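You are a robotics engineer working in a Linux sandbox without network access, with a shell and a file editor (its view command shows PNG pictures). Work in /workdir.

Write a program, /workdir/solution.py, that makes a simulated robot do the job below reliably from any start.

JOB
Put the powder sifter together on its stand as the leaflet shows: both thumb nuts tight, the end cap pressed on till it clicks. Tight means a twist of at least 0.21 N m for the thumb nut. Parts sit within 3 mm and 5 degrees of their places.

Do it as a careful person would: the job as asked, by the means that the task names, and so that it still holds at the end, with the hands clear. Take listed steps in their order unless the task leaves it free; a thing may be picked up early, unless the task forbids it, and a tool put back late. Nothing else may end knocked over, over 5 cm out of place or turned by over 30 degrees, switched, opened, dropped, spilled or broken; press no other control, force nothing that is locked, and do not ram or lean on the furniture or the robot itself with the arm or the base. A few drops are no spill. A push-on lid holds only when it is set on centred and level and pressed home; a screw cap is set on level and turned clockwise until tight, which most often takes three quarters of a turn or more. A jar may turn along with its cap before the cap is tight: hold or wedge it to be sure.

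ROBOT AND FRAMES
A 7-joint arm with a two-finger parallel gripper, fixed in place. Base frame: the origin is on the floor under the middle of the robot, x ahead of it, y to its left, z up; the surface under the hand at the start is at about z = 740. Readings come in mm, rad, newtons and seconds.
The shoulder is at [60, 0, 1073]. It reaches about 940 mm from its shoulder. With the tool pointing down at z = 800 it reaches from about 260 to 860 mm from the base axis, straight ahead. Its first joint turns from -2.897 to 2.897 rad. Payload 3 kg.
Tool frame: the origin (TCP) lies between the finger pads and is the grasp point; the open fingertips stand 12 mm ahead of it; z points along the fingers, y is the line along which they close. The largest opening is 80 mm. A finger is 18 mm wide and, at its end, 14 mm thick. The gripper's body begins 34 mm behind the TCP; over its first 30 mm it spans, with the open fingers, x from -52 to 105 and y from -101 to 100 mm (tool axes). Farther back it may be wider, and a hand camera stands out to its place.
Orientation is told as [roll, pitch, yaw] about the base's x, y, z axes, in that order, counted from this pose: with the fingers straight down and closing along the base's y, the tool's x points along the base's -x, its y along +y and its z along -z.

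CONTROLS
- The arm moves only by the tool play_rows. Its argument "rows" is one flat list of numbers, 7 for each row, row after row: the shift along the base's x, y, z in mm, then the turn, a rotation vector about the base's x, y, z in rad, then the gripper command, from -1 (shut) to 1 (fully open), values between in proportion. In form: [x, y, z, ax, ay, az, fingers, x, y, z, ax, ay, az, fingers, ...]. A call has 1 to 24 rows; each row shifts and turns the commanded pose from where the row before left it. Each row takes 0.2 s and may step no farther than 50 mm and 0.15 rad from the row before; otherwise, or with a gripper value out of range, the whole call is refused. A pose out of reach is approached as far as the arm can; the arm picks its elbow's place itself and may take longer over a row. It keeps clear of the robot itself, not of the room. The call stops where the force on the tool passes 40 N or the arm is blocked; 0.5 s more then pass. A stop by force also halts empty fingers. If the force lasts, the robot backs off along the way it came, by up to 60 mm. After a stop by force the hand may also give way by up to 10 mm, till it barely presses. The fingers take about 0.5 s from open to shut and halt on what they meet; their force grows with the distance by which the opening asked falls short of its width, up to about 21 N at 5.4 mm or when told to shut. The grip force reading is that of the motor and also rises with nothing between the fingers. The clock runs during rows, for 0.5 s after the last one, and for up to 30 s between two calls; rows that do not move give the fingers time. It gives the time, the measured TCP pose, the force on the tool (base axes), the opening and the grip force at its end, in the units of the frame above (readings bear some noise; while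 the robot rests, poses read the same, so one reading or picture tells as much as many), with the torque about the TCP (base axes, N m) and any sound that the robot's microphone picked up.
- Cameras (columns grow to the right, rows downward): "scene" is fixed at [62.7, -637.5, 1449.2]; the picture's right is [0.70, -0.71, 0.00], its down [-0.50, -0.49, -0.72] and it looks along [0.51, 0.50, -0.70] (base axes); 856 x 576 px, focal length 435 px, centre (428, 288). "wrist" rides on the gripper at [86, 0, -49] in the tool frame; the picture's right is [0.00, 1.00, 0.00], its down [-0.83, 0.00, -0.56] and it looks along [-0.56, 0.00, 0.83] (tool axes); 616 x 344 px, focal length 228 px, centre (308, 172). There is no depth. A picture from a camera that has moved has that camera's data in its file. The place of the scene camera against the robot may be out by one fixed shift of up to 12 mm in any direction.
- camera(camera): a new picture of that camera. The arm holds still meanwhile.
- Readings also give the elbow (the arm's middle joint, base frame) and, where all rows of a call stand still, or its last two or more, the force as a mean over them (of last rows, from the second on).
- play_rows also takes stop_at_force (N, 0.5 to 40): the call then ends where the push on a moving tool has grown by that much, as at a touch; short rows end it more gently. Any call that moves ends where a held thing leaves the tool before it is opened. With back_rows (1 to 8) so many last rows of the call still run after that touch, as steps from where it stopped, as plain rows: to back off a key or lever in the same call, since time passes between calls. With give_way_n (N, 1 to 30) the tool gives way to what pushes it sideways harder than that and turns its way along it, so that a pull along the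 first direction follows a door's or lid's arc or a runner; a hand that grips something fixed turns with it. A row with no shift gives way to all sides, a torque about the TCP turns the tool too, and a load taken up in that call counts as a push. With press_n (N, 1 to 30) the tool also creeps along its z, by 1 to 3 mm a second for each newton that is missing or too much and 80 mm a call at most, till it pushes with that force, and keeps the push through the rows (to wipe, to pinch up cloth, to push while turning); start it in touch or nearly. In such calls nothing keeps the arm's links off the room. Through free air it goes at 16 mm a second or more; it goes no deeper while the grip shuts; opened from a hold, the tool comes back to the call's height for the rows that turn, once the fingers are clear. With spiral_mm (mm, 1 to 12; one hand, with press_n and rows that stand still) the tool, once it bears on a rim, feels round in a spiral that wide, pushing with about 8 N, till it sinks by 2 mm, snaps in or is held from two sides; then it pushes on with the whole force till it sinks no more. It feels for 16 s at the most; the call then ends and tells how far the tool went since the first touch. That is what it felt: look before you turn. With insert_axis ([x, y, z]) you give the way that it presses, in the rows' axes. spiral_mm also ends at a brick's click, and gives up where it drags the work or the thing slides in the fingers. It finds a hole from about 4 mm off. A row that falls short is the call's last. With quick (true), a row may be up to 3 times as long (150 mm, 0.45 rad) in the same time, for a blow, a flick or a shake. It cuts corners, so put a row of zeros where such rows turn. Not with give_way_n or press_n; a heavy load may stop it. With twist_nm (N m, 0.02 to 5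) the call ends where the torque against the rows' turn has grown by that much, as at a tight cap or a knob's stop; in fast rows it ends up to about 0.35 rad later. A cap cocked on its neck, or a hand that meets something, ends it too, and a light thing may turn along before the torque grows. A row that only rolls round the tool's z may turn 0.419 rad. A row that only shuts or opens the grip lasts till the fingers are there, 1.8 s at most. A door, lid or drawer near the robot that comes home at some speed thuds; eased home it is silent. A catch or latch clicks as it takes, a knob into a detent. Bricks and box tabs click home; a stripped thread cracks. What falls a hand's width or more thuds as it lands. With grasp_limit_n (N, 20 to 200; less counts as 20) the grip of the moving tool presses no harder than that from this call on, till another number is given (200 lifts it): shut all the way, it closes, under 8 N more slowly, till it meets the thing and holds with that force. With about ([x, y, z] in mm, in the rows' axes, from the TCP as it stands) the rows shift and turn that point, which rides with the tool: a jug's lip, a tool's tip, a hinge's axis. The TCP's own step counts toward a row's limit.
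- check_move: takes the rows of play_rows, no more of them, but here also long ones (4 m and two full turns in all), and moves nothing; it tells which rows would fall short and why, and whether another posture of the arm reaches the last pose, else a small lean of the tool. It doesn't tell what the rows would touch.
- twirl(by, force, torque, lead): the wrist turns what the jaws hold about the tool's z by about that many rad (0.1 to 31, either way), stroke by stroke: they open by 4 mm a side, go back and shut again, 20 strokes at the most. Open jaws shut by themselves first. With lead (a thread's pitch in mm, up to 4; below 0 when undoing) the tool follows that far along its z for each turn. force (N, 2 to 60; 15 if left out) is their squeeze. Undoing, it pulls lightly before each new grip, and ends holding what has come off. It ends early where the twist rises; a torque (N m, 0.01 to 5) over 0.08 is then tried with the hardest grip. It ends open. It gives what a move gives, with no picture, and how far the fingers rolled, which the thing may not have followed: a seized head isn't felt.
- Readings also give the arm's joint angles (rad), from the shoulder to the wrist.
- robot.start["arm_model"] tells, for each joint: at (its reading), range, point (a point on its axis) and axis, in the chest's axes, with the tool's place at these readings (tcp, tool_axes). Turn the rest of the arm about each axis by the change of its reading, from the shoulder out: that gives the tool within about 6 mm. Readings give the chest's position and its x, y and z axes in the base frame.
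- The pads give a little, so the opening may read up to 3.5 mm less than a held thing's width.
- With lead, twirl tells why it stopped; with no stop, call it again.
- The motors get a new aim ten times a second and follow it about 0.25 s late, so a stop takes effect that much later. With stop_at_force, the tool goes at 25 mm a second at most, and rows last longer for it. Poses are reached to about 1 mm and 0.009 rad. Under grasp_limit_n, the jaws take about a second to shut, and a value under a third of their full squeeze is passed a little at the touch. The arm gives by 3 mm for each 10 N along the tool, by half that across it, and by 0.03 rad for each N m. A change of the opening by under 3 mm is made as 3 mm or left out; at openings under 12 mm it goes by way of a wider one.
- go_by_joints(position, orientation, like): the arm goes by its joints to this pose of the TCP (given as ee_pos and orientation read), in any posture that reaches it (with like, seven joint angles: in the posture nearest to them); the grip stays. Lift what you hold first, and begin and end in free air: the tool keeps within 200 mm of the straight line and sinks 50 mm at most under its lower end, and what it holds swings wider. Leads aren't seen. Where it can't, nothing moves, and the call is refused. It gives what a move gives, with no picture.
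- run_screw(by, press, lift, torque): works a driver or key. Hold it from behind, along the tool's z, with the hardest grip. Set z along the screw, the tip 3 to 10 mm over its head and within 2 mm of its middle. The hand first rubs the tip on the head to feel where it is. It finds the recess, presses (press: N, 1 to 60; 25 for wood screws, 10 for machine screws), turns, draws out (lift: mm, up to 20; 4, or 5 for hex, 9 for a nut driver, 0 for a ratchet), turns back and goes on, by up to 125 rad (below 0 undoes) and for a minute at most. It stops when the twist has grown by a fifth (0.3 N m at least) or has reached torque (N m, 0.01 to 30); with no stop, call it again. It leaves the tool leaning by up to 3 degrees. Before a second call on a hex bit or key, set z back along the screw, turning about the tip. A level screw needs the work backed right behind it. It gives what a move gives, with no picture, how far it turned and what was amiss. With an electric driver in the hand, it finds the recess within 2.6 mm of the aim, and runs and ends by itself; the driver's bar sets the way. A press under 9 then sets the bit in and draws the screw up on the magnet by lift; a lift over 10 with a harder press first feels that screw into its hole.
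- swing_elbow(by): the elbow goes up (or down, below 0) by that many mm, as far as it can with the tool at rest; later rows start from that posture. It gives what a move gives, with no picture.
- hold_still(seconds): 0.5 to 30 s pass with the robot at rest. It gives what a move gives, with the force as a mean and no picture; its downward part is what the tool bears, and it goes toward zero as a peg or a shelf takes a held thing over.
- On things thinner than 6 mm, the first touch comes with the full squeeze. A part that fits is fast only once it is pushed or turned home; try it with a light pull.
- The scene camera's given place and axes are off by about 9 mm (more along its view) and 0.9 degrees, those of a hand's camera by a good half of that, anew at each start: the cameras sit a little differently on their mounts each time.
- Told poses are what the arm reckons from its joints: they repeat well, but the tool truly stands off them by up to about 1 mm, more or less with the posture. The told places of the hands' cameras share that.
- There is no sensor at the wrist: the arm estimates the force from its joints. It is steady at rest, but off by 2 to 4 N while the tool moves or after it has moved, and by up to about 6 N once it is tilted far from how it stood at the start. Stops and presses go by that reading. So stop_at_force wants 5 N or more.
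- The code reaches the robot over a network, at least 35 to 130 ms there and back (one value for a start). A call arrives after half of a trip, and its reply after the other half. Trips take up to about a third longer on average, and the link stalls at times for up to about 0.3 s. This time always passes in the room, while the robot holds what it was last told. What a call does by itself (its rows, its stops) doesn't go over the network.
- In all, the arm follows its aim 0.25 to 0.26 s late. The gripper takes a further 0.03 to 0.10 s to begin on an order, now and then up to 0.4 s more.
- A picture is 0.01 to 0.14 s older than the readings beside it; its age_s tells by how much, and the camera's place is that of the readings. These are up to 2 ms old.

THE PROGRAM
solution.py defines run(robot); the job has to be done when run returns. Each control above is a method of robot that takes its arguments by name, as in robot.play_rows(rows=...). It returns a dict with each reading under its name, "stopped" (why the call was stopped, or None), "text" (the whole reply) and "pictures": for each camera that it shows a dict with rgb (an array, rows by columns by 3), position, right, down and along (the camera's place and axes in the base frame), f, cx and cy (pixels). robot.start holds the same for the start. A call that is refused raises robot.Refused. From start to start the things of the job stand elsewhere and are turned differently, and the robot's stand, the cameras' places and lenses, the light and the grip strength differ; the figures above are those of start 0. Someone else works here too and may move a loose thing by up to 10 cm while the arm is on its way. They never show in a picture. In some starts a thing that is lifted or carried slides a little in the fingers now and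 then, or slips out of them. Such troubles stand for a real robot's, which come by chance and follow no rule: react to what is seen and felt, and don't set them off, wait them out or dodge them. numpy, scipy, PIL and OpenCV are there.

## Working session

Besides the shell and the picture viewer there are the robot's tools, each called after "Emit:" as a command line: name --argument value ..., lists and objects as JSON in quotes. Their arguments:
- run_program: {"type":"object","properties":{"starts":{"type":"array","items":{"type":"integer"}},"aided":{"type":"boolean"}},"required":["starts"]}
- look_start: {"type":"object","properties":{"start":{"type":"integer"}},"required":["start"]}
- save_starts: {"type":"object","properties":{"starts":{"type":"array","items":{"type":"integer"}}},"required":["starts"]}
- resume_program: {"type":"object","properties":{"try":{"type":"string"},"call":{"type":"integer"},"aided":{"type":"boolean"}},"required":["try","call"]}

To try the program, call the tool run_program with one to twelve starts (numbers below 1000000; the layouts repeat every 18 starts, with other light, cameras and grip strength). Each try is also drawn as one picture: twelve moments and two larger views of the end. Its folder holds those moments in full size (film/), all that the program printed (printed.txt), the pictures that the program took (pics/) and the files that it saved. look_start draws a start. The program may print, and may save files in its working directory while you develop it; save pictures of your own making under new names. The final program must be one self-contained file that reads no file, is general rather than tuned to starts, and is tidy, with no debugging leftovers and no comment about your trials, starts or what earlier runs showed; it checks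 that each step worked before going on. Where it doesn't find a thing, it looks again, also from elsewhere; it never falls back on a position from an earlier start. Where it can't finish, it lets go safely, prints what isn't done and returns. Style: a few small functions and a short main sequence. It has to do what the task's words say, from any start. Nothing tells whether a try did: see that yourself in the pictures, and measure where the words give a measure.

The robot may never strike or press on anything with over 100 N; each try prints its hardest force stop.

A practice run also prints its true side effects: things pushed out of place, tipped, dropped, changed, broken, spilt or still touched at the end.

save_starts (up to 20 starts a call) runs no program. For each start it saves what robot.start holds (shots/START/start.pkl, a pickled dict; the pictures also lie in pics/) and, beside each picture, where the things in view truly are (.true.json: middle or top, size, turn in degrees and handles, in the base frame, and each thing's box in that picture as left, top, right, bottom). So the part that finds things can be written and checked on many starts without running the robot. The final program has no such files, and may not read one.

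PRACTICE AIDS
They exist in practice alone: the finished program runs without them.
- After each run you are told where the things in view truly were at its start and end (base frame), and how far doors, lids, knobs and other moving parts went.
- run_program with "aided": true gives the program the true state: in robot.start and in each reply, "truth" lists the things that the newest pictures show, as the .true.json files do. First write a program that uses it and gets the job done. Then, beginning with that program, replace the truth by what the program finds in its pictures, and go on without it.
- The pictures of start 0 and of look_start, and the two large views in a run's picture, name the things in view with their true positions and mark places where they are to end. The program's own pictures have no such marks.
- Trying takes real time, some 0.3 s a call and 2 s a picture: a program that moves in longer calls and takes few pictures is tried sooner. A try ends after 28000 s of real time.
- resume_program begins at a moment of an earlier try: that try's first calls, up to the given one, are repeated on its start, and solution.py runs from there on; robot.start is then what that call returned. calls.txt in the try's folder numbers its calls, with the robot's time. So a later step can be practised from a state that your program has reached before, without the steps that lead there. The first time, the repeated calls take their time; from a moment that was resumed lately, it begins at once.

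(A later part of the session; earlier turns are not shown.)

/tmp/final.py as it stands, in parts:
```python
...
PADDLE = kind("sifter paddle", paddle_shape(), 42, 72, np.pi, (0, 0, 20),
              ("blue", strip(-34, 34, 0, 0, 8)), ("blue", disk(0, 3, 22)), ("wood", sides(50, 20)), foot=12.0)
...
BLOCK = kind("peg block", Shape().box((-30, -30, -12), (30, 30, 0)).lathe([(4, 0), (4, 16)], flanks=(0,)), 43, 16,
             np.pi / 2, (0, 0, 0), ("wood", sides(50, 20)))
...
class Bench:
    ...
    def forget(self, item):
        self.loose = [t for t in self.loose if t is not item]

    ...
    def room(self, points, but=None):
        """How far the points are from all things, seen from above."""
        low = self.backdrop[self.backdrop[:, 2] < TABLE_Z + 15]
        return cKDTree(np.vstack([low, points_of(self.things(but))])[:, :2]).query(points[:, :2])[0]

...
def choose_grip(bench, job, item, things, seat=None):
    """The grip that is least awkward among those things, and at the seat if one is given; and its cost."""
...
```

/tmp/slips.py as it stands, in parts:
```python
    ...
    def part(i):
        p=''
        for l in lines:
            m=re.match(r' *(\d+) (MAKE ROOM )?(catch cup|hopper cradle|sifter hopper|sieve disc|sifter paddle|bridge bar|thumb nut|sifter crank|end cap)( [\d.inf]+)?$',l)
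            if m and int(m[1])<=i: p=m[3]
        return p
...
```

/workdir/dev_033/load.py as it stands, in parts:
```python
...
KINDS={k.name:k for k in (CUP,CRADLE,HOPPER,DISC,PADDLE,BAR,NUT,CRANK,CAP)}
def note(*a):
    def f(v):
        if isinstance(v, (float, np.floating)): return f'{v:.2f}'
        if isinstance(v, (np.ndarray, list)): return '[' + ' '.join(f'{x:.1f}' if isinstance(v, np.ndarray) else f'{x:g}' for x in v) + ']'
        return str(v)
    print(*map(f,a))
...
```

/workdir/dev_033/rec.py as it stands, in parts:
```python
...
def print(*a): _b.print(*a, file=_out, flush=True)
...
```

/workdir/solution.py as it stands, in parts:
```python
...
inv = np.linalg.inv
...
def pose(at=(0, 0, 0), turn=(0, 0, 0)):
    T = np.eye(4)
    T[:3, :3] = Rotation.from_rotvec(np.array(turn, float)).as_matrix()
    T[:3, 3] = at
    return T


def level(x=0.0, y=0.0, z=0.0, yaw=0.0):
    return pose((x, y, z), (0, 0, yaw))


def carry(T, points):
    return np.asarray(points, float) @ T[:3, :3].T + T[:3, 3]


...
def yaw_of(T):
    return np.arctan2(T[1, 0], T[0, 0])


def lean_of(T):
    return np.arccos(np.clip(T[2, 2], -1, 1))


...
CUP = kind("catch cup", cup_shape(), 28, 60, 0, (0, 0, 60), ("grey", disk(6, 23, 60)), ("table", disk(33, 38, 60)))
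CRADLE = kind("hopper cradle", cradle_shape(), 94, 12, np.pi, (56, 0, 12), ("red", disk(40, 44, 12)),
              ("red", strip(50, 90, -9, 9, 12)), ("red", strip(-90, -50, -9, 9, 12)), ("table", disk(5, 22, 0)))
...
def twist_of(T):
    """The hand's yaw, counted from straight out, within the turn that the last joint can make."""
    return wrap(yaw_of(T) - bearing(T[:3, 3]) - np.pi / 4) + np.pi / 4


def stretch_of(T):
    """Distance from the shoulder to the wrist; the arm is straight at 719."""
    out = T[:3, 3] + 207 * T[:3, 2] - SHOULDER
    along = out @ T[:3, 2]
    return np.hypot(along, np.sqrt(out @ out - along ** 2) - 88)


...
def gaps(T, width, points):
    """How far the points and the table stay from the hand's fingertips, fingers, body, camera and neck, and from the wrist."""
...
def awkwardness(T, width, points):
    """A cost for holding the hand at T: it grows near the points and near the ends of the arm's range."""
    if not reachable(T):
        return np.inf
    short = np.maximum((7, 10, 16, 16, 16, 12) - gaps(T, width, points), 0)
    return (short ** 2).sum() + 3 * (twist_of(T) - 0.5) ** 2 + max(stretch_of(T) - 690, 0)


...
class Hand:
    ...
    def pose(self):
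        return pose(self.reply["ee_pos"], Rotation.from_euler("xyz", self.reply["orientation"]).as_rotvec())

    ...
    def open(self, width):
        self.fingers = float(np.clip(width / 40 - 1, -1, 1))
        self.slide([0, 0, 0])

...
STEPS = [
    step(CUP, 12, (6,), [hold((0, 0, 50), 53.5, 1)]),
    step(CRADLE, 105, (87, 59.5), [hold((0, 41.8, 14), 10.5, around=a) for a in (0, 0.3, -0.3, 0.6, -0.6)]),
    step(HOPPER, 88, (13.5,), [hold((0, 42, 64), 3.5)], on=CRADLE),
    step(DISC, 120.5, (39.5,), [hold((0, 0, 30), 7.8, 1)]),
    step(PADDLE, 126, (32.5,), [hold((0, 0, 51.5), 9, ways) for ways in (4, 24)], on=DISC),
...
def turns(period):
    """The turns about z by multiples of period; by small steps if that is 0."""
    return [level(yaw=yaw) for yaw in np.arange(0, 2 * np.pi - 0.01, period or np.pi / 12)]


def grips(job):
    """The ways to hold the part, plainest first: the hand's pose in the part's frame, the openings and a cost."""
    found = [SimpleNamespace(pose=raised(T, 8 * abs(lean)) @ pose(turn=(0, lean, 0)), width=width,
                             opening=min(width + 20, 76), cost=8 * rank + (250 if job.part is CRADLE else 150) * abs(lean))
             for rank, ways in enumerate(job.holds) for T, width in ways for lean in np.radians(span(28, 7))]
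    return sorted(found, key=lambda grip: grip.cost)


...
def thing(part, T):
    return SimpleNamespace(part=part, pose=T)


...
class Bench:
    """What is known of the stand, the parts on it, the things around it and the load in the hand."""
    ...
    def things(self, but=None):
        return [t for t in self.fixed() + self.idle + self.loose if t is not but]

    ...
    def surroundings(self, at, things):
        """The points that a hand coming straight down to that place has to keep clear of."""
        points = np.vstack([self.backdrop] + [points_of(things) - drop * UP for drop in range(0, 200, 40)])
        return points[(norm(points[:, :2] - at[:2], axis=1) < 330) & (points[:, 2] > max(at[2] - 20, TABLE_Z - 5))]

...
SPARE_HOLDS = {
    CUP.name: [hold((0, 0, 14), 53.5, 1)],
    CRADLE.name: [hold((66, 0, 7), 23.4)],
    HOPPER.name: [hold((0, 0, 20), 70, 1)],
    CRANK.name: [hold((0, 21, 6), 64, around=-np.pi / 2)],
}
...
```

Emit:
run_program --starts '[170,171,172,173,174,175,176,177,178,179,180,181]'

```text
start 170: the program ran to its end; ended at 1062 s after 401 calls; force stops 0; side effects: none; picture: runs/034_start170/film.png
truly, at the start (base frame, mm): catch cup middle [200.0, 364.0, 770.0], turned 141.0 degrees; hopper cradle middle [256.0, 612.0, 746.0], turned 18.0 degrees; sifter hopper middle [73.0, 511.0, 776.0], turned 135.0 degrees; sieve disc middle [727.0, 245.0, 759.0], turned -12.0 degrees; sifter paddle middle [494.0, 256.0, 788.0], turned -32.0 degrees; bridge bar middle [621.0, 373.0, 746.0], turned 131.0 degrees; sifter crank middle [491.0, 526.0, 759.0], turned 81.0 degrees; thumb nut middle [313.0, 281.0, 748.0], turned -65.0 degrees; thumb nut middle [420.0, 556.0, 748.0], turned 38.0 degrees; end cap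 middle [599.0, 151.0, 748.0], turned -25.0 degrees; peg block middle [494.0, 256.0, 754.0], turned -32.0 degrees
truly, at the end (base frame, mm): catch cup middle [326.0, 424.0, 782.0], turned -160.0 degrees; hopper cradle middle [326.0, 424.0, 851.0], turned 135.0 degrees; sifter hopper middle [326.0, 424.0, 864.0], turned 133.0 degrees; sieve disc middle [325.0, 424.0, 880.0], turned 34.0 degrees; bridge bar middle [326.0, 425.0, 911.0], turned 135.0 degrees; sifter crank middle [340.0, 409.0, 937.0], turned -45.0 degrees; thumb nut middle [269.0, 481.0, 925.0], turned -24.0 degrees; thumb nut middle [382.0, 368.0, 925.0], turned 44.0 degrees; end cap middle [325.0, 424.0, 938.0], turned 66.0 degrees; peg block middle [494.0, 256.0, 754.0], turned -32.0 degrees; leaflet middle [611.0, 634.0, 873.0], turned -48.0 degrees
The sifter is put together.

start 171: the program ran to its end; ended at 791 s after 300 calls; force stops 0; side effects: none; picture: runs/034_start171/film.png
truly, at the start (base frame, mm): catch cup middle [75.0, 577.0, 770.0], turned 123.0 degrees; hopper cradle middle [179.0, 773.0, 746.0], turned -43.0 degrees; sifter hopper middle [-3.0, 688.0, 776.0], turned 171.0 degrees; sieve disc middle [465.0, 491.0, 759.0], turned 121.0 degrees; sifter paddle middle [425.0, 133.0, 788.0], turned -35.0 degrees; bridge bar middle [668.0, 243.0, 746.0], turned 64.0 degrees; sifter crank middle [399.0, 597.0, 759.0], turned -155.0 degrees; thumb nut middle [95.0, 485.0, 748.0], turned -171.0 degrees; thumb nut middle [333.0, 675.0, 748.0], turned 146.0 degrees; end cap middle [507.0, 395.0, 748.0], turned 32.0 degrees
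truly, at the end (base frame, mm): catch cup middle [289.0, 460.0, 782.0], turned 168.0 degrees; hopper cradle middle [290.0, 459.0, 851.0], turned -45.0 degrees; sifter hopper middle [290.0, 460.0, 864.0], turned 171.0 degrees; sieve disc middle [290.0, 460.0, 880.0], turned 136.0 degrees; bridge bar middle [289.0, 460.0, 911.0], turned 135.0 degrees; sifter crank middle [305.0, 445.0, 937.0], turned -45.0 degrees; thumb nut middle [233.0, 516.0, 925.0], turned -175.0 degrees; thumb nut middle [346.0, 403.0, 925.0], turned -161.0 degrees; end cap middle [290.0, 460.0, 938.0], turned 122.0 degrees; leaflet middle [521.0, 692.0, 873.0], turned -45.0 degrees
The sifter is put together.

start 172: the program ran to its end; ended at 813 s after 323 calls; force stops 0; side effects: none; picture: runs/034_start172/film.png
truly, at the start (base frame, mm): catch cup middle [41.0, 575.0, 770.0], turned -126.0 degrees; hopper cradle middle [248.0, 759.0, 746.0], turned 163.0 degrees; sifter hopper middle [69.0, 848.0, 776.0], turned 22.0 degrees; sieve disc middle [317.0, 369.0, 759.0], turned -50.0 degrees; sifter paddle middle [488.0, 285.0, 788.0], turned -46.0 degrees; bridge bar middle [495.0, 433.0, 746.0], turned -47.0 degrees; sifter crank middle [402.0, 596.0, 759.0], turned -90.0 degrees; thumb nut middle [111.0, 602.0, 748.0], turned 51.0 degrees; thumb nut middle [153.0, 533.0, 748.0], turned -118.0 degrees; end cap middle [387.0, 451.0, 748.0], turned -163.0 degrees
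truly, at the end (base frame, mm): catch cup middle [254.0, 566.0, 782.0], turned -141.0 degrees; hopper cradle middle [255.0, 566.0, 851.0], turned -45.0 degrees; sifter hopper middle [255.0, 566.0, 864.0], turned -9.0 degrees; sieve disc middle [255.0, 566.0, 880.0], turned -36.0 degrees; sifter paddle middle [255.0, 565.0, 902.0], turned -45.0 degrees; bridge bar middle [255.0, 565.0, 911.0], turned -45.0 degrees; sifter crank middle [270.0, 550.0, 937.0], turned -45.0 degrees; thumb nut middle [198.0, 622.0, 925.0], turned 144.0 degrees; thumb nut middle [311.0, 509.0, 925.0], turned -100.0 degrees; end cap middle [255.0, 566.0, 939.0], turned 152.0 degrees; leaflet middle [442.0, 888.0, 873.0], turned -45.0 degrees
The sifter is put together.

start 173: the program ran to its end; ended at 725 s after 282 calls; force stops 0; side effects: none; picture: runs/034_start173/film.png
truly, at the start (base frame, mm): catch cup middle [22.0, 573.0, 770.0], turned 2.0 degrees; hopper cradle middle [171.0, 693.0, 746.0], turned -118.0 degrees; sifter hopper middle [74.0, 827.0, 776.0], turned -90.0 degrees; sieve disc middle [427.0, 543.0, 759.0], turned -53.0 degrees; sifter paddle middle [467.0, 223.0, 788.0], turned -57.0 degrees; bridge bar middle [611.0, 307.0, 746.0], turned 98.0 degrees; sifter crank middle [180.0, 365.0, 759.0], turned -75.0 degrees; thumb nut middle [342.0, 597.0, 748.0], turned -96.0 degrees; thumb nut middle [281.0, 305.0, 748.0], turned -122.0 degrees; end cap middle [527.0, 141.0, 748.0], turned -165.0 degrees; peg block middle [467.0, 223.0, 754.0], turned -57.0 degrees; leaflet middle [513.0, 766.0, 873.0], turned -43.0 degrees
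truly, at the end (base frame, mm): catch cup middle [255.0, 495.0, 782.0], turned 48.0 degrees; hopper cradle middle [254.0, 495.0, 851.0], turned 135.0 degrees; sifter hopper middle [255.0, 495.0, 864.0], turned -134.0 degrees; sieve disc middle [256.0, 495.0, 880.0], turned 22.0 degrees; sifter paddle middle [256.0, 495.0, 902.0], turned -45.0 degrees; bridge bar middle [256.0, 495.0, 911.0], turned 135.0 degrees; sifter crank middle [271.0, 480.0, 937.0], turned -45.0 degrees; thumb nut middle [198.0, 552.0, 925.0], turned -57.0 degrees; thumb nut middle [311.0, 438.0, 925.0], turned -102.0 degrees; end cap middle [256.0, 495.0, 938.0], turned -75.0 degrees; leaflet middle [513.0, 766.0, 873.0], turned -43.0 degrees
The sifter is put together.

start 174: the program ran to its end; ended at 773 s after 308 calls; force stops 0; side effects: none; picture: runs/034_start174/film.png
truly, at the start (base frame, mm): catch cup middle [105.0, 508.0, 770.0], turned -119.0 degrees; hopper cradle middle [240.0, 812.0, 746.0], turned -49.0 degrees; sifter hopper middle [47.0, 822.0, 776.0], turned 129.0 degrees; sieve disc middle [320.0, 273.0, 759.0], turned -32.0 degrees; sifter paddle middle [540.0, 262.0, 788.0], turned -35.0 degrees; bridge bar middle [639.0, 451.0, 746.0], turned 25.0 degrees; sifter crank middle [501.0, 529.0, 759.0], turned -122.0 degrees; thumb nut middle [191.0, 454.0, 748.0], turned 162.0 degrees; thumb nut middle [376.0, 604.0, 748.0], turned -57.0 degrees; end cap middle [321.0, 386.0, 748.0], turned -57.0 degrees; peg block middle [540.0, 262.0, 754.0], turned -35.0 degrees
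truly, at the end (base frame, mm): hopper cradle middle [326.0, 495.0, 851.0], turned -45.0 degrees; sifter hopper middle [326.0, 495.0, 864.0], turned 69.0 degrees; sieve disc middle [325.0, 495.0, 880.0], turned -1.0 degrees; bridge bar middle [325.0, 494.0, 911.0], turned 135.0 degrees; sifter crank middle [341.0, 480.0, 937.0], turned -45.0 degrees; thumb nut middle [268.0, 552.0, 925.0], turned -133.0 degrees; thumb nut middle [382.0, 439.0, 925.0], turned -175.0 degrees; end cap middle [325.0, 496.0, 938.0], turned 4.0 degrees; leaflet middle [492.0, 800.0, 873.0], turned -46.0 degrees
The sifter is put together.

start 175: the program ran to its end; ended at 710 s after 294 calls; force stops 0; side effects: none; picture: runs/034_start175/film.png
truly, at the start (base frame, mm): catch cup middle [620.0, 132.0, 770.0], turned 88.0 degrees; hopper cradle middle [627.0, 460.0, 746.0], turned 122.0 degrees; sifter hopper middle [391.0, 347.0, 776.0], turned 92.0 degrees; sieve disc middle [394.0, 28.0, 759.0], turned -86.0 degrees; sifter paddle middle [538.0, -24.0, 788.0], turned -87.0 degrees; bridge bar middle [780.0, -46.0, 746.0], turned 13.0 degrees; sifter crank middle [717.0, 195.0, 759.0], turned -119.0 degrees; thumb nut middle [368.0, 458.0, 748.0], turned -52.0 degrees; thumb nut middle [394.0, 128.0, 748.0], turned -136.0 degrees; end cap middle [430.0, 202.0, 748.0], turned 18.0 degrees
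truly, at the end (base frame, mm): catch cup middle [531.0, 220.0, 782.0], turned 179.0 degrees; hopper cradle middle [531.0, 221.0, 851.0], turned 90.0 degrees; sifter hopper middle [531.0, 220.0, 864.0], turned 92.0 degrees; sieve disc middle [531.0, 219.0, 880.0], turned -56.0 degrees; sifter paddle middle [531.0, 219.0, 902.0], turned -90.0 degrees; bridge bar middle [531.0, 219.0, 911.0], turned 90.0 degrees; sifter crank middle [531.0, 197.0, 937.0], turned -90.0 degrees; thumb nut middle [530.0, 300.0, 925.0], turned -80.0 degrees; thumb nut middle [530.0, 140.0, 925.0], turned -119.0 degrees; end cap middle [531.0, 219.0, 938.0], turned 92.0 degrees; peg block middle [539.0, -24.0, 754.0], turned -87.0 degrees; leaflet middle [885.0, 273.0, 873.0], turned -87.0 degrees
The sifter is put together.

start 176: the program ran to its end; ended at 788 s after 293 calls; force stops 0; side effects: none; picture: runs/034_start176/film.png
truly, at the start (base frame, mm): catch cup middle [257.0, 689.0, 770.0], turned 75.0 degrees; hopper cradle middle [43.0, 720.0, 746.0], turned 47.0 degrees; sifter hopper middle [63.0, 557.0, 776.0], turned -175.0 degrees; sieve disc middle [418.0, 255.0, 759.0], turned -43.0 degrees; sifter paddle middle [442.0, 372.0, 788.0], turned -46.0 degrees; bridge bar middle [571.0, 403.0, 746.0], turned 111.0 degrees; sifter crank middle [419.0, 504.0, 759.0], turned -108.0 degrees; thumb nut middle [237.0, 450.0, 748.0], turned -49.0 degrees; thumb nut middle [176.0, 492.0, 748.0], turned 47.0 degrees; end cap middle [359.0, 436.0, 748.0], turned 9.0 degrees
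truly, at the end (base frame, mm): catch cup middle [254.0, 566.0, 782.0], turned 165.0 degrees; hopper cradle middle [255.0, 566.0, 851.0], turned 135.0 degrees; sifter hopper middle [254.0, 566.0, 864.0], turned -174.0 degrees; sieve disc middle [254.0, 565.0, 880.0], turned -14.0 degrees; bridge bar middle [254.0, 566.0, 911.0], turned 135.0 degrees; sifter crank middle [270.0, 551.0, 937.0], turned -44.0 degrees; thumb nut middle [198.0, 622.0, 925.0], turned -22.0 degrees; thumb nut middle [311.0, 509.0, 925.0], turned 97.0 degrees; end cap middle [254.0, 566.0, 939.0], turned 39.0 degrees; leaflet middle [558.0, 705.0, 873.0], turned -57.0 degrees; peg block middle [442.0, 372.0, 754.0], turned -46.0 degrees
The sifter is put together.

start 177: the program ran to its end; ended at 813 s after 306 calls; force stops 0; side effects: none; picture: runs/034_start177/film.png
truly, at the start (base frame, mm): catch cup middle [204.0, 357.0, 770.0], turned -150.0 degrees; hopper cradle middle [187.0, 602.0, 746.0], turned 41.0 degrees; sifter hopper middle [357.0, 597.0, 776.0], turned 33.0 degrees; sieve disc middle [577.0, 305.0, 759.0], turned 42.0 degrees; sifter paddle middle [669.0, 238.0, 788.0], turned -33.0 degrees; bridge bar middle [641.0, 419.0, 746.0], turned -47.0 degrees; sifter crank middle [406.0, 470.0, 759.0], turned -108.0 degrees; thumb nut middle [219.0, 509.0, 748.0], turned 134.0 degrees; thumb nut middle [514.0, 412.0, 748.0], turned 41.0 degrees; end cap middle [425.0, 135.0, 748.0], turned -27.0 degrees
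truly, at the end (base frame, mm): catch cup middle [360.0, 389.0, 782.0], turned -135.0 degrees; hopper cradle middle [361.0, 389.0, 851.0], turned 135.0 degrees; sifter hopper middle [361.0, 389.0, 864.0], turned 63.0 degrees; sieve disc middle [360.0, 388.0, 880.0], turned -17.0 degrees; sifter paddle middle [360.0, 388.0, 902.0], turned -45.0 degrees; bridge bar middle [360.0, 388.0, 911.0], turned 135.0 degrees; sifter crank middle [375.0, 373.0, 937.0], turned -45.0 degrees; thumb nut middle [304.0, 446.0, 925.0], turned 141.0 degrees; thumb nut middle [417.0, 333.0, 925.0], turned 17.0 degrees; end cap middle [360.0, 388.0, 939.0], turned 18.0 degrees
The sifter is put together.

start 178: the program ran to its end; ended at 785 s after 303 calls; force stops 0; side effects: none; picture: runs/034_start178/film.png
truly, at the start (base frame, mm): catch cup middle [201.0, 484.0, 770.0], turned 38.0 degrees; hopper cradle middle [266.0, 678.0, 746.0], turned -153.0 degrees; sifter hopper middle [1.0, 665.0, 776.0], turned 50.0 degrees; sieve disc middle [580.0, 390.0, 759.0], turned -73.0 degrees; sifter paddle middle [546.0, 216.0, 788.0], turned -40.0 degrees; bridge bar middle [787.0, 306.0, 746.0], turned -22.0 degrees; sifter crank middle [591.0, 89.0, 759.0], turned -109.0 degrees; thumb nut middle [540.0, 536.0, 748.0], turned 137.0 degrees; thumb nut middle [485.0, 566.0, 748.0], turned 48.0 degrees; end cap middle [748.0, 471.0, 748.0], turned -49.0 degrees; peg block middle [546.0, 216.0, 754.0], turned -40.0 degrees
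truly, at the end (base frame, mm): catch cup middle [361.0, 460.0, 782.0], turned 100.0 degrees; hopper cradle middle [361.0, 459.0, 851.0], turned -45.0 degrees; sifter hopper middle [361.0, 459.0, 864.0], turned 51.0 degrees; sieve disc middle [360.0, 459.0, 880.0], turned -43.0 degrees; bridge bar middle [361.0, 459.0, 911.0], turned 135.0 degrees; sifter crank middle [376.0, 443.0, 937.0], turned -45.0 degrees; thumb nut middle [304.0, 516.0, 925.0], turned 157.0 degrees; thumb nut middle [417.0, 403.0, 925.0], turned 85.0 degrees; end cap middle [361.0, 459.0, 939.0], turned 11.0 degrees; leaflet middle [628.0, 708.0, 873.0], turned -38.0 degrees
The sifter is put together.

start 179: the program ran to its end; ended at 792 s after 302 calls; force stops 0; side effects: none; picture: runs/034_start179/film.png
truly, at the start (base frame, mm): catch cup middle [383.0, 299.0, 770.0], turned 8.0 degrees; hopper cradle middle [587.0, 322.0, 746.0], turned 138.0 degrees; sifter hopper middle [442.0, 537.0, 776.0], turned 62.0 degrees; sieve disc middle [374.0, -10.0, 759.0], turned -161.0 degrees; sifter paddle middle [378.0, -179.0, 788.0], turned -108.0 degrees; bridge bar middle [589.0, -13.0, 746.0], turned 100.0 degrees; sifter crank middle [500.0, -250.0, 759.0], turned -122.0 degrees; thumb nut middle [471.0, -5.0, 748.0], turned -163.0 degrees; thumb nut middle [408.0, 373.0, 748.0], turned -166.0 degrees; end cap middle [717.0, -10.0, 748.0], turned 141.0 degrees
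truly, at the end (base frame, mm): catch cup middle [481.0, 170.0, 782.0], turned -38.0 degrees; hopper cradle middle [481.0, 170.0, 851.0], turned 90.0 degrees; sifter hopper middle [481.0, 170.0, 864.0], turned 46.0 degrees; sieve disc middle [480.0, 170.0, 880.0], turned -71.0 degrees; sifter paddle middle [480.0, 171.0, 902.0], turned -90.0 degrees; bridge bar middle [480.0, 170.0, 911.0], turned 90.0 degrees; sifter crank middle [481.0, 149.0, 937.0], turned -90.0 degrees; thumb nut middle [480.0, 250.0, 925.0], turned -156.0 degrees; thumb nut middle [480.0, 90.0, 925.0], turned 170.0 degrees; end cap middle [480.0, 171.0, 938.0], turned 171.0 degrees; leaflet middle [847.0, 253.0, 873.0], turned -95.0 degrees
The sifter is put together.

start 180: the program ran to its end; ended at 715 s after 276 calls; force stops 0; side effects: none; picture: runs/034_start180/film.png
truly, at the start (base frame, mm): catch cup middle [488.0, -234.0, 770.0], turned 143.0 degrees; hopper cradle middle [792.0, -119.0, 746.0], turned 26.0 degrees; sifter hopper middle [616.0, -91.0, 776.0], turned -55.0 degrees; sieve disc middle [316.0, -409.0, 759.0], turned -107.0 degrees; sifter paddle middle [352.0, -531.0, 788.0], turned -126.0 degrees; bridge bar middle [566.0, -616.0, 746.0], turned 81.0 degrees; sifter crank middle [468.0, -508.0, 759.0], turned 80.0 degrees; thumb nut middle [412.0, -363.0, 748.0], turned -26.0 degrees; thumb nut middle [643.0, -408.0, 748.0], turned -103.0 degrees; end cap middle [424.0, -452.0, 748.0], turned -51.0 degrees
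truly, at the end (base frame, mm): catch cup middle [602.0, -290.0, 782.0], turned 172.0 degrees; hopper cradle middle [601.0, -290.0, 851.0], turned 45.0 degrees; sifter hopper middle [602.0, -291.0, 864.0], turned -54.0 degrees; sieve disc middle [601.0, -290.0, 880.0], turned 13.0 degrees; bridge bar middle [601.0, -291.0, 911.0], turned -135.0 degrees; sifter crank middle [586.0, -306.0, 937.0], turned -135.0 degrees; thumb nut middle [658.0, -233.0, 925.0], turned 10.0 degrees; thumb nut middle [545.0, -346.0, 925.0], turned 136.0 degrees; end cap middle [602.0, -290.0, 939.0], turned 8.0 degrees; leaflet middle [885.0, -432.0, 873.0], turned -138.0 degrees
The sifter is put together.

start 181: the program ran to its end; ended at 537 s after 172 calls; force stops 0; side effects: none; picture: runs/034_start181/film.png
truly, at the start (base frame, mm): catch cup middle [421.0, 674.0, 770.0], turned -94.0 degrees; hopper cradle middle [254.0, 817.0, 746.0], turned -38.0 degrees; sifter hopper middle [89.0, 770.0, 776.0], turned 24.0 degrees; sieve disc middle [504.0, 587.0, 759.0], turned -55.0 degrees; sifter paddle middle [671.0, 343.0, 788.0], turned -74.0 degrees; bridge bar middle [599.0, 495.0, 746.0], turned -124.0 degrees; sifter crank middle [460.0, 333.0, 759.0], turned -121.0 degrees; thumb nut middle [136.0, 523.0, 748.0], turned 13.0 degrees; thumb nut middle [267.0, 391.0, 748.0], turned -84.0 degrees; end cap middle [644.0, 407.0, 748.0], turned -45.0 degrees
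truly, at the end (base frame, mm): catch cup middle [361.0, 530.0, 782.0], turned -79.0 degrees; hopper cradle middle [348.0, 798.0, 746.0], turned -40.0 degrees; sifter hopper middle [89.0, 770.0, 776.0], turned 24.0 degrees; sieve disc middle [504.0, 587.0, 759.0], turned -55.0 degrees; sifter paddle middle [671.0, 343.0, 788.0], turned -74.0 degrees; bridge bar middle [599.0, 495.0, 746.0], turned -124.0 degrees; sifter crank middle [460.0, 333.0, 759.0], turned -121.0 degrees; thumb nut middle [136.0, 523.0, 748.0], turned 13.0 degrees; thumb nut middle [267.0, 391.0, 748.0], turned -84.0 degrees; end cap middle [644.0, 407.0, 748.0], turned -45.0 degrees
Stopped: the hand cannot get at the hopper cradle. Not done: hopper cradle, sifter hopper, sieve disc, sifter paddle, bridge bar, thumb nut, thumb nut, sifter crank, end cap.
```

View /workdir/runs/034_start181/film.png

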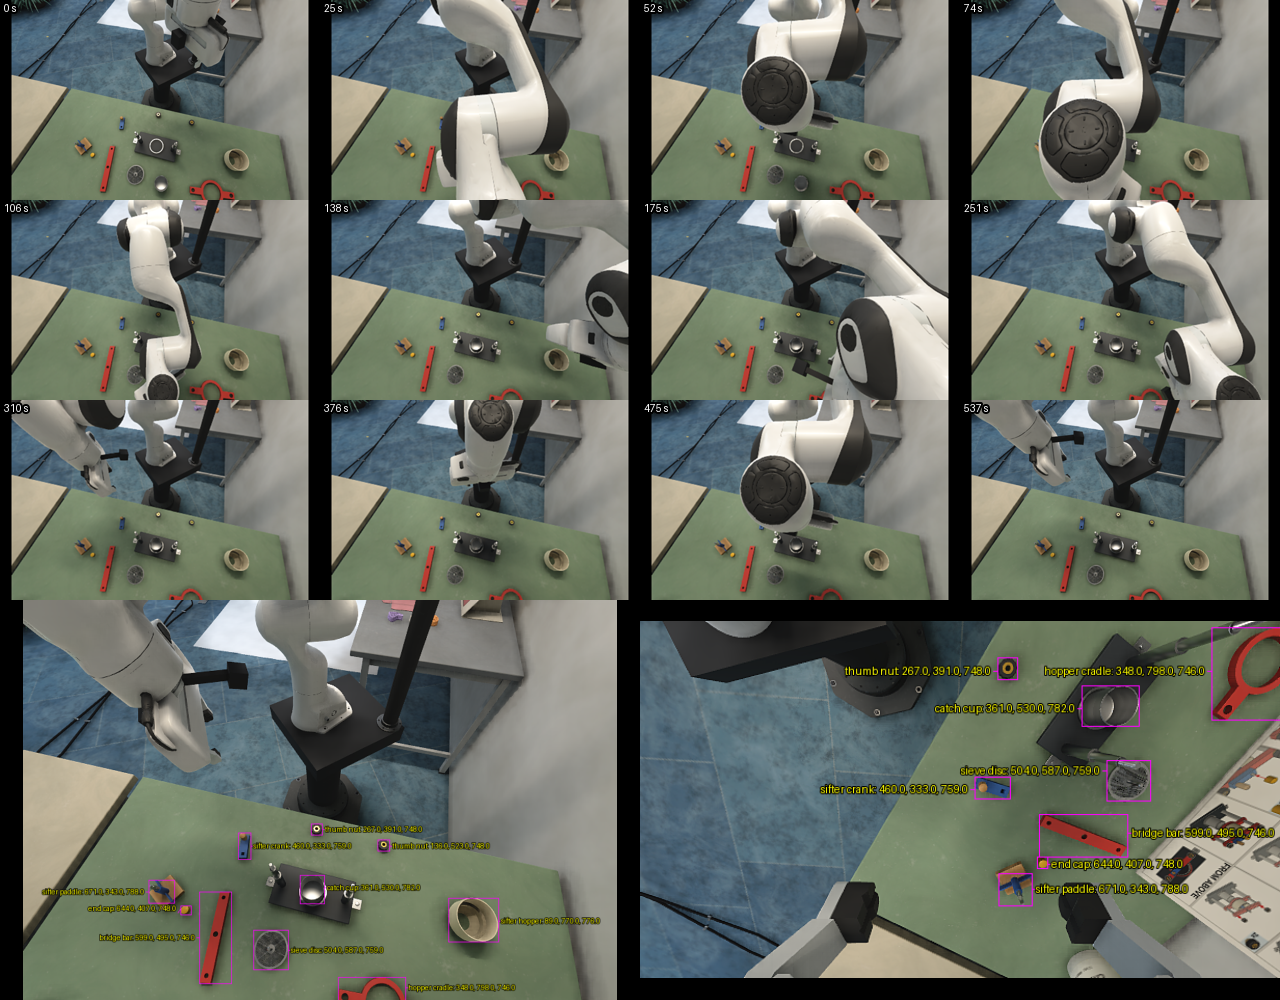

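```bash
cd /workdir; ls runs/034_start181 runs/034_start181/pics | head -80; cut -c1-150 runs/034_start181/calls.txt | sed -n 1,100p
```

```text
runs/034_start181:
calls.txt
film
film.png
pics
printed.txt
solution.py

runs/034_start181/pics:
000_scene.json
000_scene.png
000_wrist.json
000_wrist.png
005_wrist.json
005_wrist.png
008_wrist.json
008_wrist.png
011_wrist.json
011_wrist.png
014_wrist.json
014_wrist.png
017_wrist.json
017_wrist.png
021_wrist.json
021_wrist.png
024_wrist.json
024_wrist.png
027_wrist.json
027_wrist.png
030_wrist.json
030_wrist.png
034_wrist.json
034_wrist.png
038_wrist.json
038_wrist.png
041_wrist.json
041_wrist.png
043_wrist.json
043_wrist.png
051_wrist.json
051_wrist.png
054_wrist.json
054_wrist.png
057_wrist.json
057_wrist.png
061_wrist.json
061_wrist.png
064_wrist.json
064_wrist.png
067_wrist.json
067_wrist.png
069_wrist.json
069_wrist.png
075_wrist.json
075_wrist.png
077_wrist.json
077_wrist.png
080_wrist.json
080_wrist.png
083_wrist.json
083_wrist.png
085_wrist.json
085_wrist.png
089_wrist.json
089_wrist.png
091_wrist.json
091_wrist.png
094_wrist.json
094_wrist.png
096_wrist.json
096_wrist.png
100_wrist.json
100_wrist.png
102_wrist.json
102_wrist.png
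105_wrist.json
105_wrist.png
110_wrist.json
110_wrist.png
112_wrist.json
1 10.8 s play_rows
2 11.8 s go_by_joints
3 13.8 s play_rows
4 13.8 s camera
5 19.1 s play_rows
6 19.2 s camera
7 25.2 s play_rows
8 25.3 s camera
9 30.2 s play_rows
10 30.3 s camera
11 35.5 s play_rows
12 35.5 s camera
13 43.8 s play_rows
14 44.6 s play_rows
15 44.6 s camera
16 51.7 s play_rows
17 51.7 s camera
18 58.2 s play_rows
19 58.3 s camera
20 67.0 s play_rows
21 67.1 s camera
22 74.3 s play_rows
23 75.1 s swing_elbow
24 75.2 s camera
25 85.6 s play_rows
26 86.4 s play_rows
27 86.4 s camera
28 99.0 s play_rows
29 99.1 s camera
30 100.8 s play_rows
31 100.9 s camera
32 101.9 s play_rows
33 102.7 s play_rows
34 103.4 s play_rows
35 105.6 s play_rows
36 106.9 s play_rows
37 108.3 s play_rows
38 108.3 s camera
39 112.5 s play_rows
40 112.6 s camera
41 114.0 s play_rows
42 116.8 s play_rows
43 116.8 s camera
44 118.4 s play_rows
45 119.5 s play_rows
46 119.6 s camera
47 123.5 s play_rows
48 124.6 s swing_elbow
49 124.6 s camera
50 126.6 s play_rows
51 126.7 s camera
52 128.8 s play_rows
53 128.8 s camera
54 130.5 s play_rows
55 131.6 s play_rows
56 133.0 s play_rows
57 137.7 s play_rows
58 137.8 s camera
59 144.1 s play_rows
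60 144.2 s camera
61 150.1 s play_rows
62 150.1 s camera
63 158.7 s play_rows
64 158.8 s camera
65 165.2 s play_rows
66 165.2 s camera
67 174.9 s play_rows
68 175.6 s play_rows
69 175.7 s camera
70 181.3 s play_rows
71 181.4 s camera
72 188.5 s play_rows
73 188.5 s camera
74 195.2 s play_rows
75 195.3 s camera
76 206.6 s play_rows
77 209.9 s play_rows
78 210.0 s camera
79 214.8 s play_rows
80 215.1 s camera
81 219.9 s play_rows
82 219.9 s camera
83 251.1 s play_rows
84 252.2 s play_rows
85 255.2 s play_rows
86 255.2 s camera
87 261.2 s play_rows
88 261.3 s camera
89 266.6 s play_rows
90 266.6 s camera
91 274.5 s play_rows
92 274.6 s camera
93 279.7 s play_rows
94 279.7 s camera
95 289.0 s play_rows
96 289.7 s play_rows
97 289.8 s camera
98 295.4 s play_rows
99 295.5 s camera
100 302.4 s play_rows
```

```bash
cd /workdir; dev/build.sh dev/rec.py; cat dev/build.sh; cat dev/x_resume.py; cat dev/plan_test.py
```

```text
#!/bin/bash
cd /workdir; cat dev/p[0-9]_*.py "$@" > solution.py


# ---- dev harness: begins in the middle of an earlier try, with NBUILT parts fitted
import re as _re, pickle as _pickle
def _resumed(self, hand):
    self.hand, self.loose, self.built, self.idle, self.barred, self.load = hand, [], [], [], [], None
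    line = [l for l in open(f'/workdir/runs/{RUN}/log.txt') if ' mount ' in l][-1]
    g = [np.array(x.split(), float) for x in _re.findall(r'\[(.*?)\]', line)]
    hand.mount = hand.mount @ pose(g[0], g[1] * 1e-3)
    self.stand = level(*g[2], np.radians(float(line.split(']')[-1].split()[0])))
    self.built = [thing(job.part, self.stand @ job.seat) for job in STEPS[:NBUILT]]
    self.backdrop = bounds(self.survey(), self.stand)
    self.loose = [t for t in self.loose if t.part is not STEPS[NBUILT].part]
Bench.__init__ = _resumed
_hand_init = Hand.__init__
def _hand(self, robot):
    first = _pickle.load(open(f'/workdir/runs/{RUN}/rec.pkl', 'rb'))[0][2]
    _hand_init(self, SimpleNamespace(start=first)); self.robot = robot; self.call("hold_still", seconds=0.5)
Hand.__init__ = _hand
_seat_part_all = seat_part
def seat_part(bench, job):
    if any(job is j for j in STEPS[:NBUILT]): raise StopIteration
    return _seat_part_all(bench, job)
def run(robot):
    bench = Bench(Hand(robot))
    for job in STEPS[NBUILT:NBUILT + NSTEPS]:
        note(job.part.name); seat_part(bench, job)
    print("done")
exec(open('/workdir/dev/load.py').read())
if len(sys.argv)>2: exec(sys.argv[2])
_note=note; note=lambda *a: out.append(' '.join(f'{x:.0f}' if isinstance(x,float) else str(x) for x in a))
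def pick(b,job,item):
    g,c=choose_grip(b,job,item,b.things(but=item)); out.append(f'(now {c:.0f} L{np.degrees(lean_of(g.pose)):.0f})'); b.forget(item); b.cur=item
    b.load=SimpleNamespace(part=item.part,held=inv(g.pose),width=g.width,home=item.pose)
def put(b,places,entries,*a):
    T,c=easiest([T@inv(b.load.held) for T in places],b.load.width+10,b.surroundings(places[0][:3,3],b.things())); T=T@b.load.held
    room=norm(carry(T,b.load.part.cloud)[:,None,:2]-points_of(b.things())[::2,:2],axis=2).min()
    out.append(f'to {carry(inv(b.stand),T[:3,3])[:2].round()} c{c:.0f} room {room:.0f}'); b.load=None; return T
lay=pickle.load(open('dev/lay18.pkl','rb'))
for n in eval(sys.argv[1]):
    S,back,loose=lay[n]
    b=Bench.__new__(Bench); b.stand=S; b.built=[]; b.idle=[]; b.load=None; b.backdrop=back; b.barred=[]; b.hand=SimpleNamespace(slide=lambda *a:0)
    b.loose=[thing(KINDS[k],T) for k,T in loose]
    out=[]; t0=time.time(); make_room(b)
    for job in STEPS:
        item=next(t for t in b.loose if t.part is job.part)
        g,c=choose_grip(b,job,item,b.things(but=item),S@job.seat)
        if g is None: out.append('IMPOSSIBLE '+job.part.name)
        else:
            gp=gaps(item.pose@g.pose,g.opening,b.surroundings(item.pose[:3,3],b.things(but=item)))
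            if c>45 or gp[1:].min()<10: out.append(f"{job.part.name.split()[-1]} c{c:.0f} L{np.degrees(lean_of(g.pose)):.0f} {gp.clip(-99,99).round().astype(int)}")
        b.forget(item); b.built.append(thing(job.part,S@job.seat))
        if job.part is PADDLE: b.idle.append(thing(BLOCK,item.pose))
    print(n,round(time.time()-t0),' | '.join(out).replace('  ',' '),flush=True)
```

Emit:
run_program --starts '[181]'

```text
start 181: the program ran to its end; ended at 764 s after 296 calls; force stops 0; side effects: none; picture: runs/035_start181/film.png
truly, at the start (base frame, mm): catch cup middle [421.0, 674.0, 770.0], turned -94.0 degrees; hopper cradle middle [254.0, 817.0, 746.0], turned -38.0 degrees; sifter hopper middle [89.0, 770.0, 776.0], turned 24.0 degrees; sieve disc middle [504.0, 587.0, 759.0], turned -55.0 degrees; sifter paddle middle [671.0, 343.0, 788.0], turned -74.0 degrees; bridge bar middle [599.0, 495.0, 746.0], turned -124.0 degrees; sifter crank middle [460.0, 333.0, 759.0], turned -121.0 degrees; thumb nut middle [136.0, 523.0, 748.0], turned 13.0 degrees; thumb nut middle [267.0, 391.0, 748.0], turned -84.0 degrees; end cap middle [644.0, 407.0, 748.0], turned -45.0 degrees
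truly, at the end (base frame, mm): hopper cradle middle [360.0, 531.0, 851.0], turned -46.0 degrees; sifter hopper middle [360.0, 531.0, 864.0], turned 24.0 degrees; sieve disc middle [360.0, 531.0, 880.0], turned -40.0 degrees; bridge bar middle [360.0, 531.0, 911.0], turned -45.0 degrees; sifter crank middle [375.0, 516.0, 937.0], turned -45.0 degrees; thumb nut middle [304.0, 587.0, 925.0], turned 25.0 degrees; thumb nut middle [417.0, 474.0, 925.0], turned -66.0 degrees; end cap middle [360.0, 531.0, 939.0], turned 31.0 degrees
```

```bash
cd /workdir; cp final_034.py solution.py; grep -h -E "MOVED|not where" runs/0[123]*/log.txt | cut -c1-90 | head -40; cat > /tmp/g181.py <<'E'
exec(open('/workdir/dev/load.py').read())
lay=pickle.load(open('dev/lay18.pkl','rb'))
S,back,loose=lay[1]
print(S[:3,3],np.degrees(yaw_of(S)),[(k,T[:2,3].round()) for k,T in loose])
b=Bench.__new__(Bench); b.stand=S; b.built=[thing(CUP,S@STEPS[0].seat)]; b.idle=[]; b.load=None; b.backdrop=back; b.barred=[]
b.loose=[thing(KINDS[k],T) for k,T in loose if k!=CUP.name]
item=next(t for t in b.loose if t.part is CRADLE); item.pose=level(348,798,740,np.radians(-40))
print('in stand frame',carry(inv(S),item.pose[:3,3]))
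low=carry(inv(S),back[back[:,2]<745]); print(low[(abs(low[:,0]+190)<160)][:,:2].round().tolist())
job=STEPS[1]; here=b.surroundings(item.pose[:3,3],b.things(but=item))
for holds in (job.holds,SPARE_HOLDS[CRADLE.name]):
    j=SimpleNamespace(**{**vars(job),'holds':holds}); out=[]
    for g in grips(j):
        for t in turns(np.pi):
            T=item.pose@t@g.pose
            out.append((g.cost+awkwardness(T,g.opening,here),stretch_of(T),np.degrees(lean_of(T)),twist_of(T),gaps(T,g.opening,here).round(),carry(inv(item.pose),T[:3,3]).round()))
    for o in sorted(out,key=lambda o:o[0])[:4]: note(*o)
    for o in sorted(out,key=lambda o:o[1])[:4]: note('  near',*o)
E
python3 /tmp/g181.py
```

```text
 74   NEIGHBOUR MOVED bridge bar [12.8 18.3]
 98   NEIGHBOUR MOVED bridge bar [-13.0 -18.1]
120   MOVED [9.8 14.2 0.3]
 23   MOVED [80.2 -21.1 -0.1]
136   MOVED [-7.0 -51.4 -0.3]
159   MOVED [-1.6 11.4 0.1]
161   MOVED [-2.0 11.7 0.0]
276   MOVED [-2.9 16.6 0.2]
385   MOVED [-2.8 19.8 0.2]
387   MOVED [1.5 -9.4 -0.1]
389   MOVED [-2.4 16.6 0.1]
391   MOVED [1.4 -9.9 -0.0]
391 TROUBLE the bridge bar is not where it was seen
414   MOVED [-2.5 16.5 0.3]
522   MOVED [-2.8 17.0 0.1]
631   MOVED [-2.9 17.2 0.2]
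633   MOVED [2.5 -16.3 -0.2]
635   MOVED [-2.7 17.0 0.2]
 83   NEIGHBOUR MOVED bridge bar [-19.2 2.2]
122   MOVED [18.8 -2.4 0.1]
 62   MOVED [4.2 -32.6 0.2]
 45 TROUBLE the hopper cradle is not where it was seen
126   NEIGHBOUR MOVED hopper cradle [7.8 3.1]
139 TROUBLE the thumb nut is not where it was seen
 33   MOVED [-47.0 36.2 -0.3]
 72   NEIGHBOUR MOVED thumb nut [6.5 9.9]
 72   MOVED [-9.9 59.1 0.0]
133 TROUBLE the thumb nut is not where it was seen
137 TROUBLE the thumb nut is not where it was seen
 36   MOVED [-23.2 62.6 0.0]
 61 TROUBLE the hopper cradle is not where it was seen
137   MOVED [-42.2 71.5 -0.0]
166 TROUBLE the end cap is not where it was seen
 23   MOVED [-50.2 5.1 -0.0]
 64   MOVED [50.8 -5.8 0.1]
149   NEIGHBOUR MOVED sifter crank [-26.4 20.5]
173 TROUBLE the end cap is not where it was seen
284   MOVED [-80.0 54.0 -0.0]
 74   MOVED [-63.5 -3.9 -0.3]
 47 TROUBLE the hopper cradle is not where it was seen
[361.4 530.5 741.2] -44.910000000000004 [('catch cup', array([421., 673.])), ('hopper cradle', array([255., 817.])), ('sifter hopper', array([ 89., 770.])), ('sieve disc', array([504., 587.])), ('sifter paddle', array([672., 343.])), ('bridge bar', array([600., 495.])), ('sifter crank', array([471., 350.])), ('thumb nut', array([136., 523.])), ('thumb nut', array([268., 391.])), ('end cap', array([644., 407.]))]
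in stand frame [-198.34381577  179.98761276   -1.2       ]
[[-350.0, 455.0], [-340.0, 455.0], [-330.0, 455.0], [-320.0, 455.0], [-310.0, 505.0], [-300.0, 500.0], [-290.0, 470.0], [-280.0, 445.0], [-270.0, 435.0], [-260.0, 435.0], [-250.0, 435.0], [-240.0, 435.0], [-230.0, 435.0], [-220.0, 285.0], [-210.0, 285.0], [-200.0, 285.0], [-190.0, 285.0], [-180.0, 285.0], [-170.0, 285.0], [-160.0, 285.0], [-150.0, 285.0], [-140.0, 285.0], [-130.0, 285.0], [-120.0, 285.0], [-110.0, 285.0], [-100.0, 285.0], [-90.0, 290.0], [-80.0, 290.0], [-70.0, 290.0], [-60.0, 290.0], [-50.0, 290.0], [-40.0, 290.0]]
1494.57 706.10 28.00 1.20 [11.0 22.0 38.0 -1.0 39.0 -21.0] [0.0 -42.0 18.0]
2193.45 698.82 21.00 0.89 [10.0 22.0 41.0 12.0 31.0 -33.0] [-12.0 -40.0 17.0]
3037.40 695.34 21.00 0.58 [10.0 22.0 41.0 12.0 65.0 -42.0] [-24.0 -34.0 17.0]
3609.63 683.49 28.00 0.58 [11.0 22.0 38.0 -1.0 36.0 -44.0] [-24.0 -34.0 18.0]
  near 3609.63 683.49 28.00 0.58 [11.0 22.0 38.0 -1.0 36.0 -44.0] [-24.0 -34.0 18.0]
  near inf 683.49 28.00 3.72 [11.0 22.0 38.0 25.0 36.0 -44.0] [-24.0 -34.0 18.0]
  near inf 689.97 28.00 -2.25 [11.0 22.0 38.0 25.0 8.0 -46.0] [-12.0 -40.0 18.0]
  near 3870.30 689.97 28.00 0.89 [11.0 22.0 38.0 -1.0 8.0 -46.0] [-12.0 -40.0 18.0]
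inf 749.47 0.00 -1.85 [3.0 17.0 16.0 43.0 48.0 3.0] [66.0 -0.0 7.0]
inf 794.29 0.00 1.15 [3.0 17.0 37.0 43.0 57.0 36.0] [-66.0 -0.0 7.0]
inf 749.47 0.00 1.29 [3.0 17.0 16.0 43.0 48.0 3.0] [66.0 -0.0 7.0]
inf 794.29 0.00 -1.99 [3.0 17.0 37.0 43.0 57.0 36.0] [-66.0 -0.0 7.0]
  near inf 733.28 28.00 -1.85 [4.0 15.0 10.0 18.0 34.0 -12.0] [66.0 -0.0 11.0]
  near inf 733.28 28.00 1.29 [4.0 15.0 10.0 -8.0 34.0 -12.0] [66.0 -0.0 11.0]
  near inf 735.43 21.00 -1.85 [3.0 15.0 12.0 25.0 39.0 4.0] [66.0 -0.0 10.0]
  near inf 735.43 21.00 1.29 [3.0 15.0 12.0 5.0 39.0 4.0] [66.0 -0.0 10.0]
```

```bash
cd /workdir; cat > dev/moved_test.py <<'E'
exec(open('/workdir/dev/load.py').read())
lay=pickle.load(open('dev/lay18.pkl','rb'))
rng=np.random.default_rng(int(sys.argv[2]))
def scene(n,k):
    S,back,loose=lay[n]
    b=Bench.__new__(Bench); b.stand=S; b.built=[]; b.idle=[]; b.load=None; b.backdrop=back; b.barred=[]
    b.loose=[thing(KINDS[kk],T) for kk,T in loose]
    for job in STEPS[:k]:
        item=next(t for t in b.loose if t.part is job.part); b.forget(item); b.built.append(thing(job.part,S@job.seat))
        if job.part is PADDLE: b.idle.append(thing(BLOCK,item.pose))
    return b,STEPS[k],next(t for t in b.loose if t.part is STEPS[k].part)
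if __name__=='__main__':
  res=[]
  for n in eval(sys.argv[1]):
    for k in range(10):
        b,job,item=scene(n,k); T0=item.pose
        if job.part is PADDLE: continue
        for rep in range(6):
            for _ in range(50):
                a=rng.uniform(0,7); d=rng.uniform(40,100); item.pose=pose((d*np.cos(a),d*np.sin(a),0))@T0
                pts=carry(item.pose,job.part.cloud)
                if b.room(pts,but=item).min()>10 and carry(inv(b.stand),pts)[:,1].min()>-190 and b.room(item.pose[None,:3,3],but=item)[0]>20: break
            else: continue
            c=choose_grip(b,job,item,b.things(but=item))[1]
            res.append((n,k,item.pose,c))
    print(n,[(k,round(c) if c<1e9 else 'inf') for m,k,T,c in res if m==n and c>400],flush=True)
  pickle.dump(res,open(f'/tmp/moved{sys.argv[2]}.pkl','wb'))
E
(OMP_NUM_THREADS=1 timeout 560 python3 dev/moved_test.py "range(0,9)" 1 > /tmp/m1.txt & OMP_NUM_THREADS=1 timeout 560 python3 dev/moved_test.py "range(9,18)" 2 > /tmp/m2.txt; wait); cat /tmp/m1.txt /tmp/m2.txt
```

```text
0 [(5, 6007), (5, 4335)]
1 [(1, 2113), (1, 'inf')]
2 []
3 [(9, 492), (9, 460)]
4 [(1, 716)]
5 [(5, 885)]
6 [(6, 437), (6, 1093)]
7 [(5, 'inf')]
8 []
9 [(7, 2430)]
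10 [(1, 'inf'), (2, 'inf'), (2, 'inf'), (2, 'inf'), (2, 'inf'), (7, 711), (7, 556)]
11 []
12 [(9, 978)]
13 []
14 []
15 [(5, 877)]
16 [(9, 'inf'), (9, 'inf'), (9, 'inf')]
17 []
```

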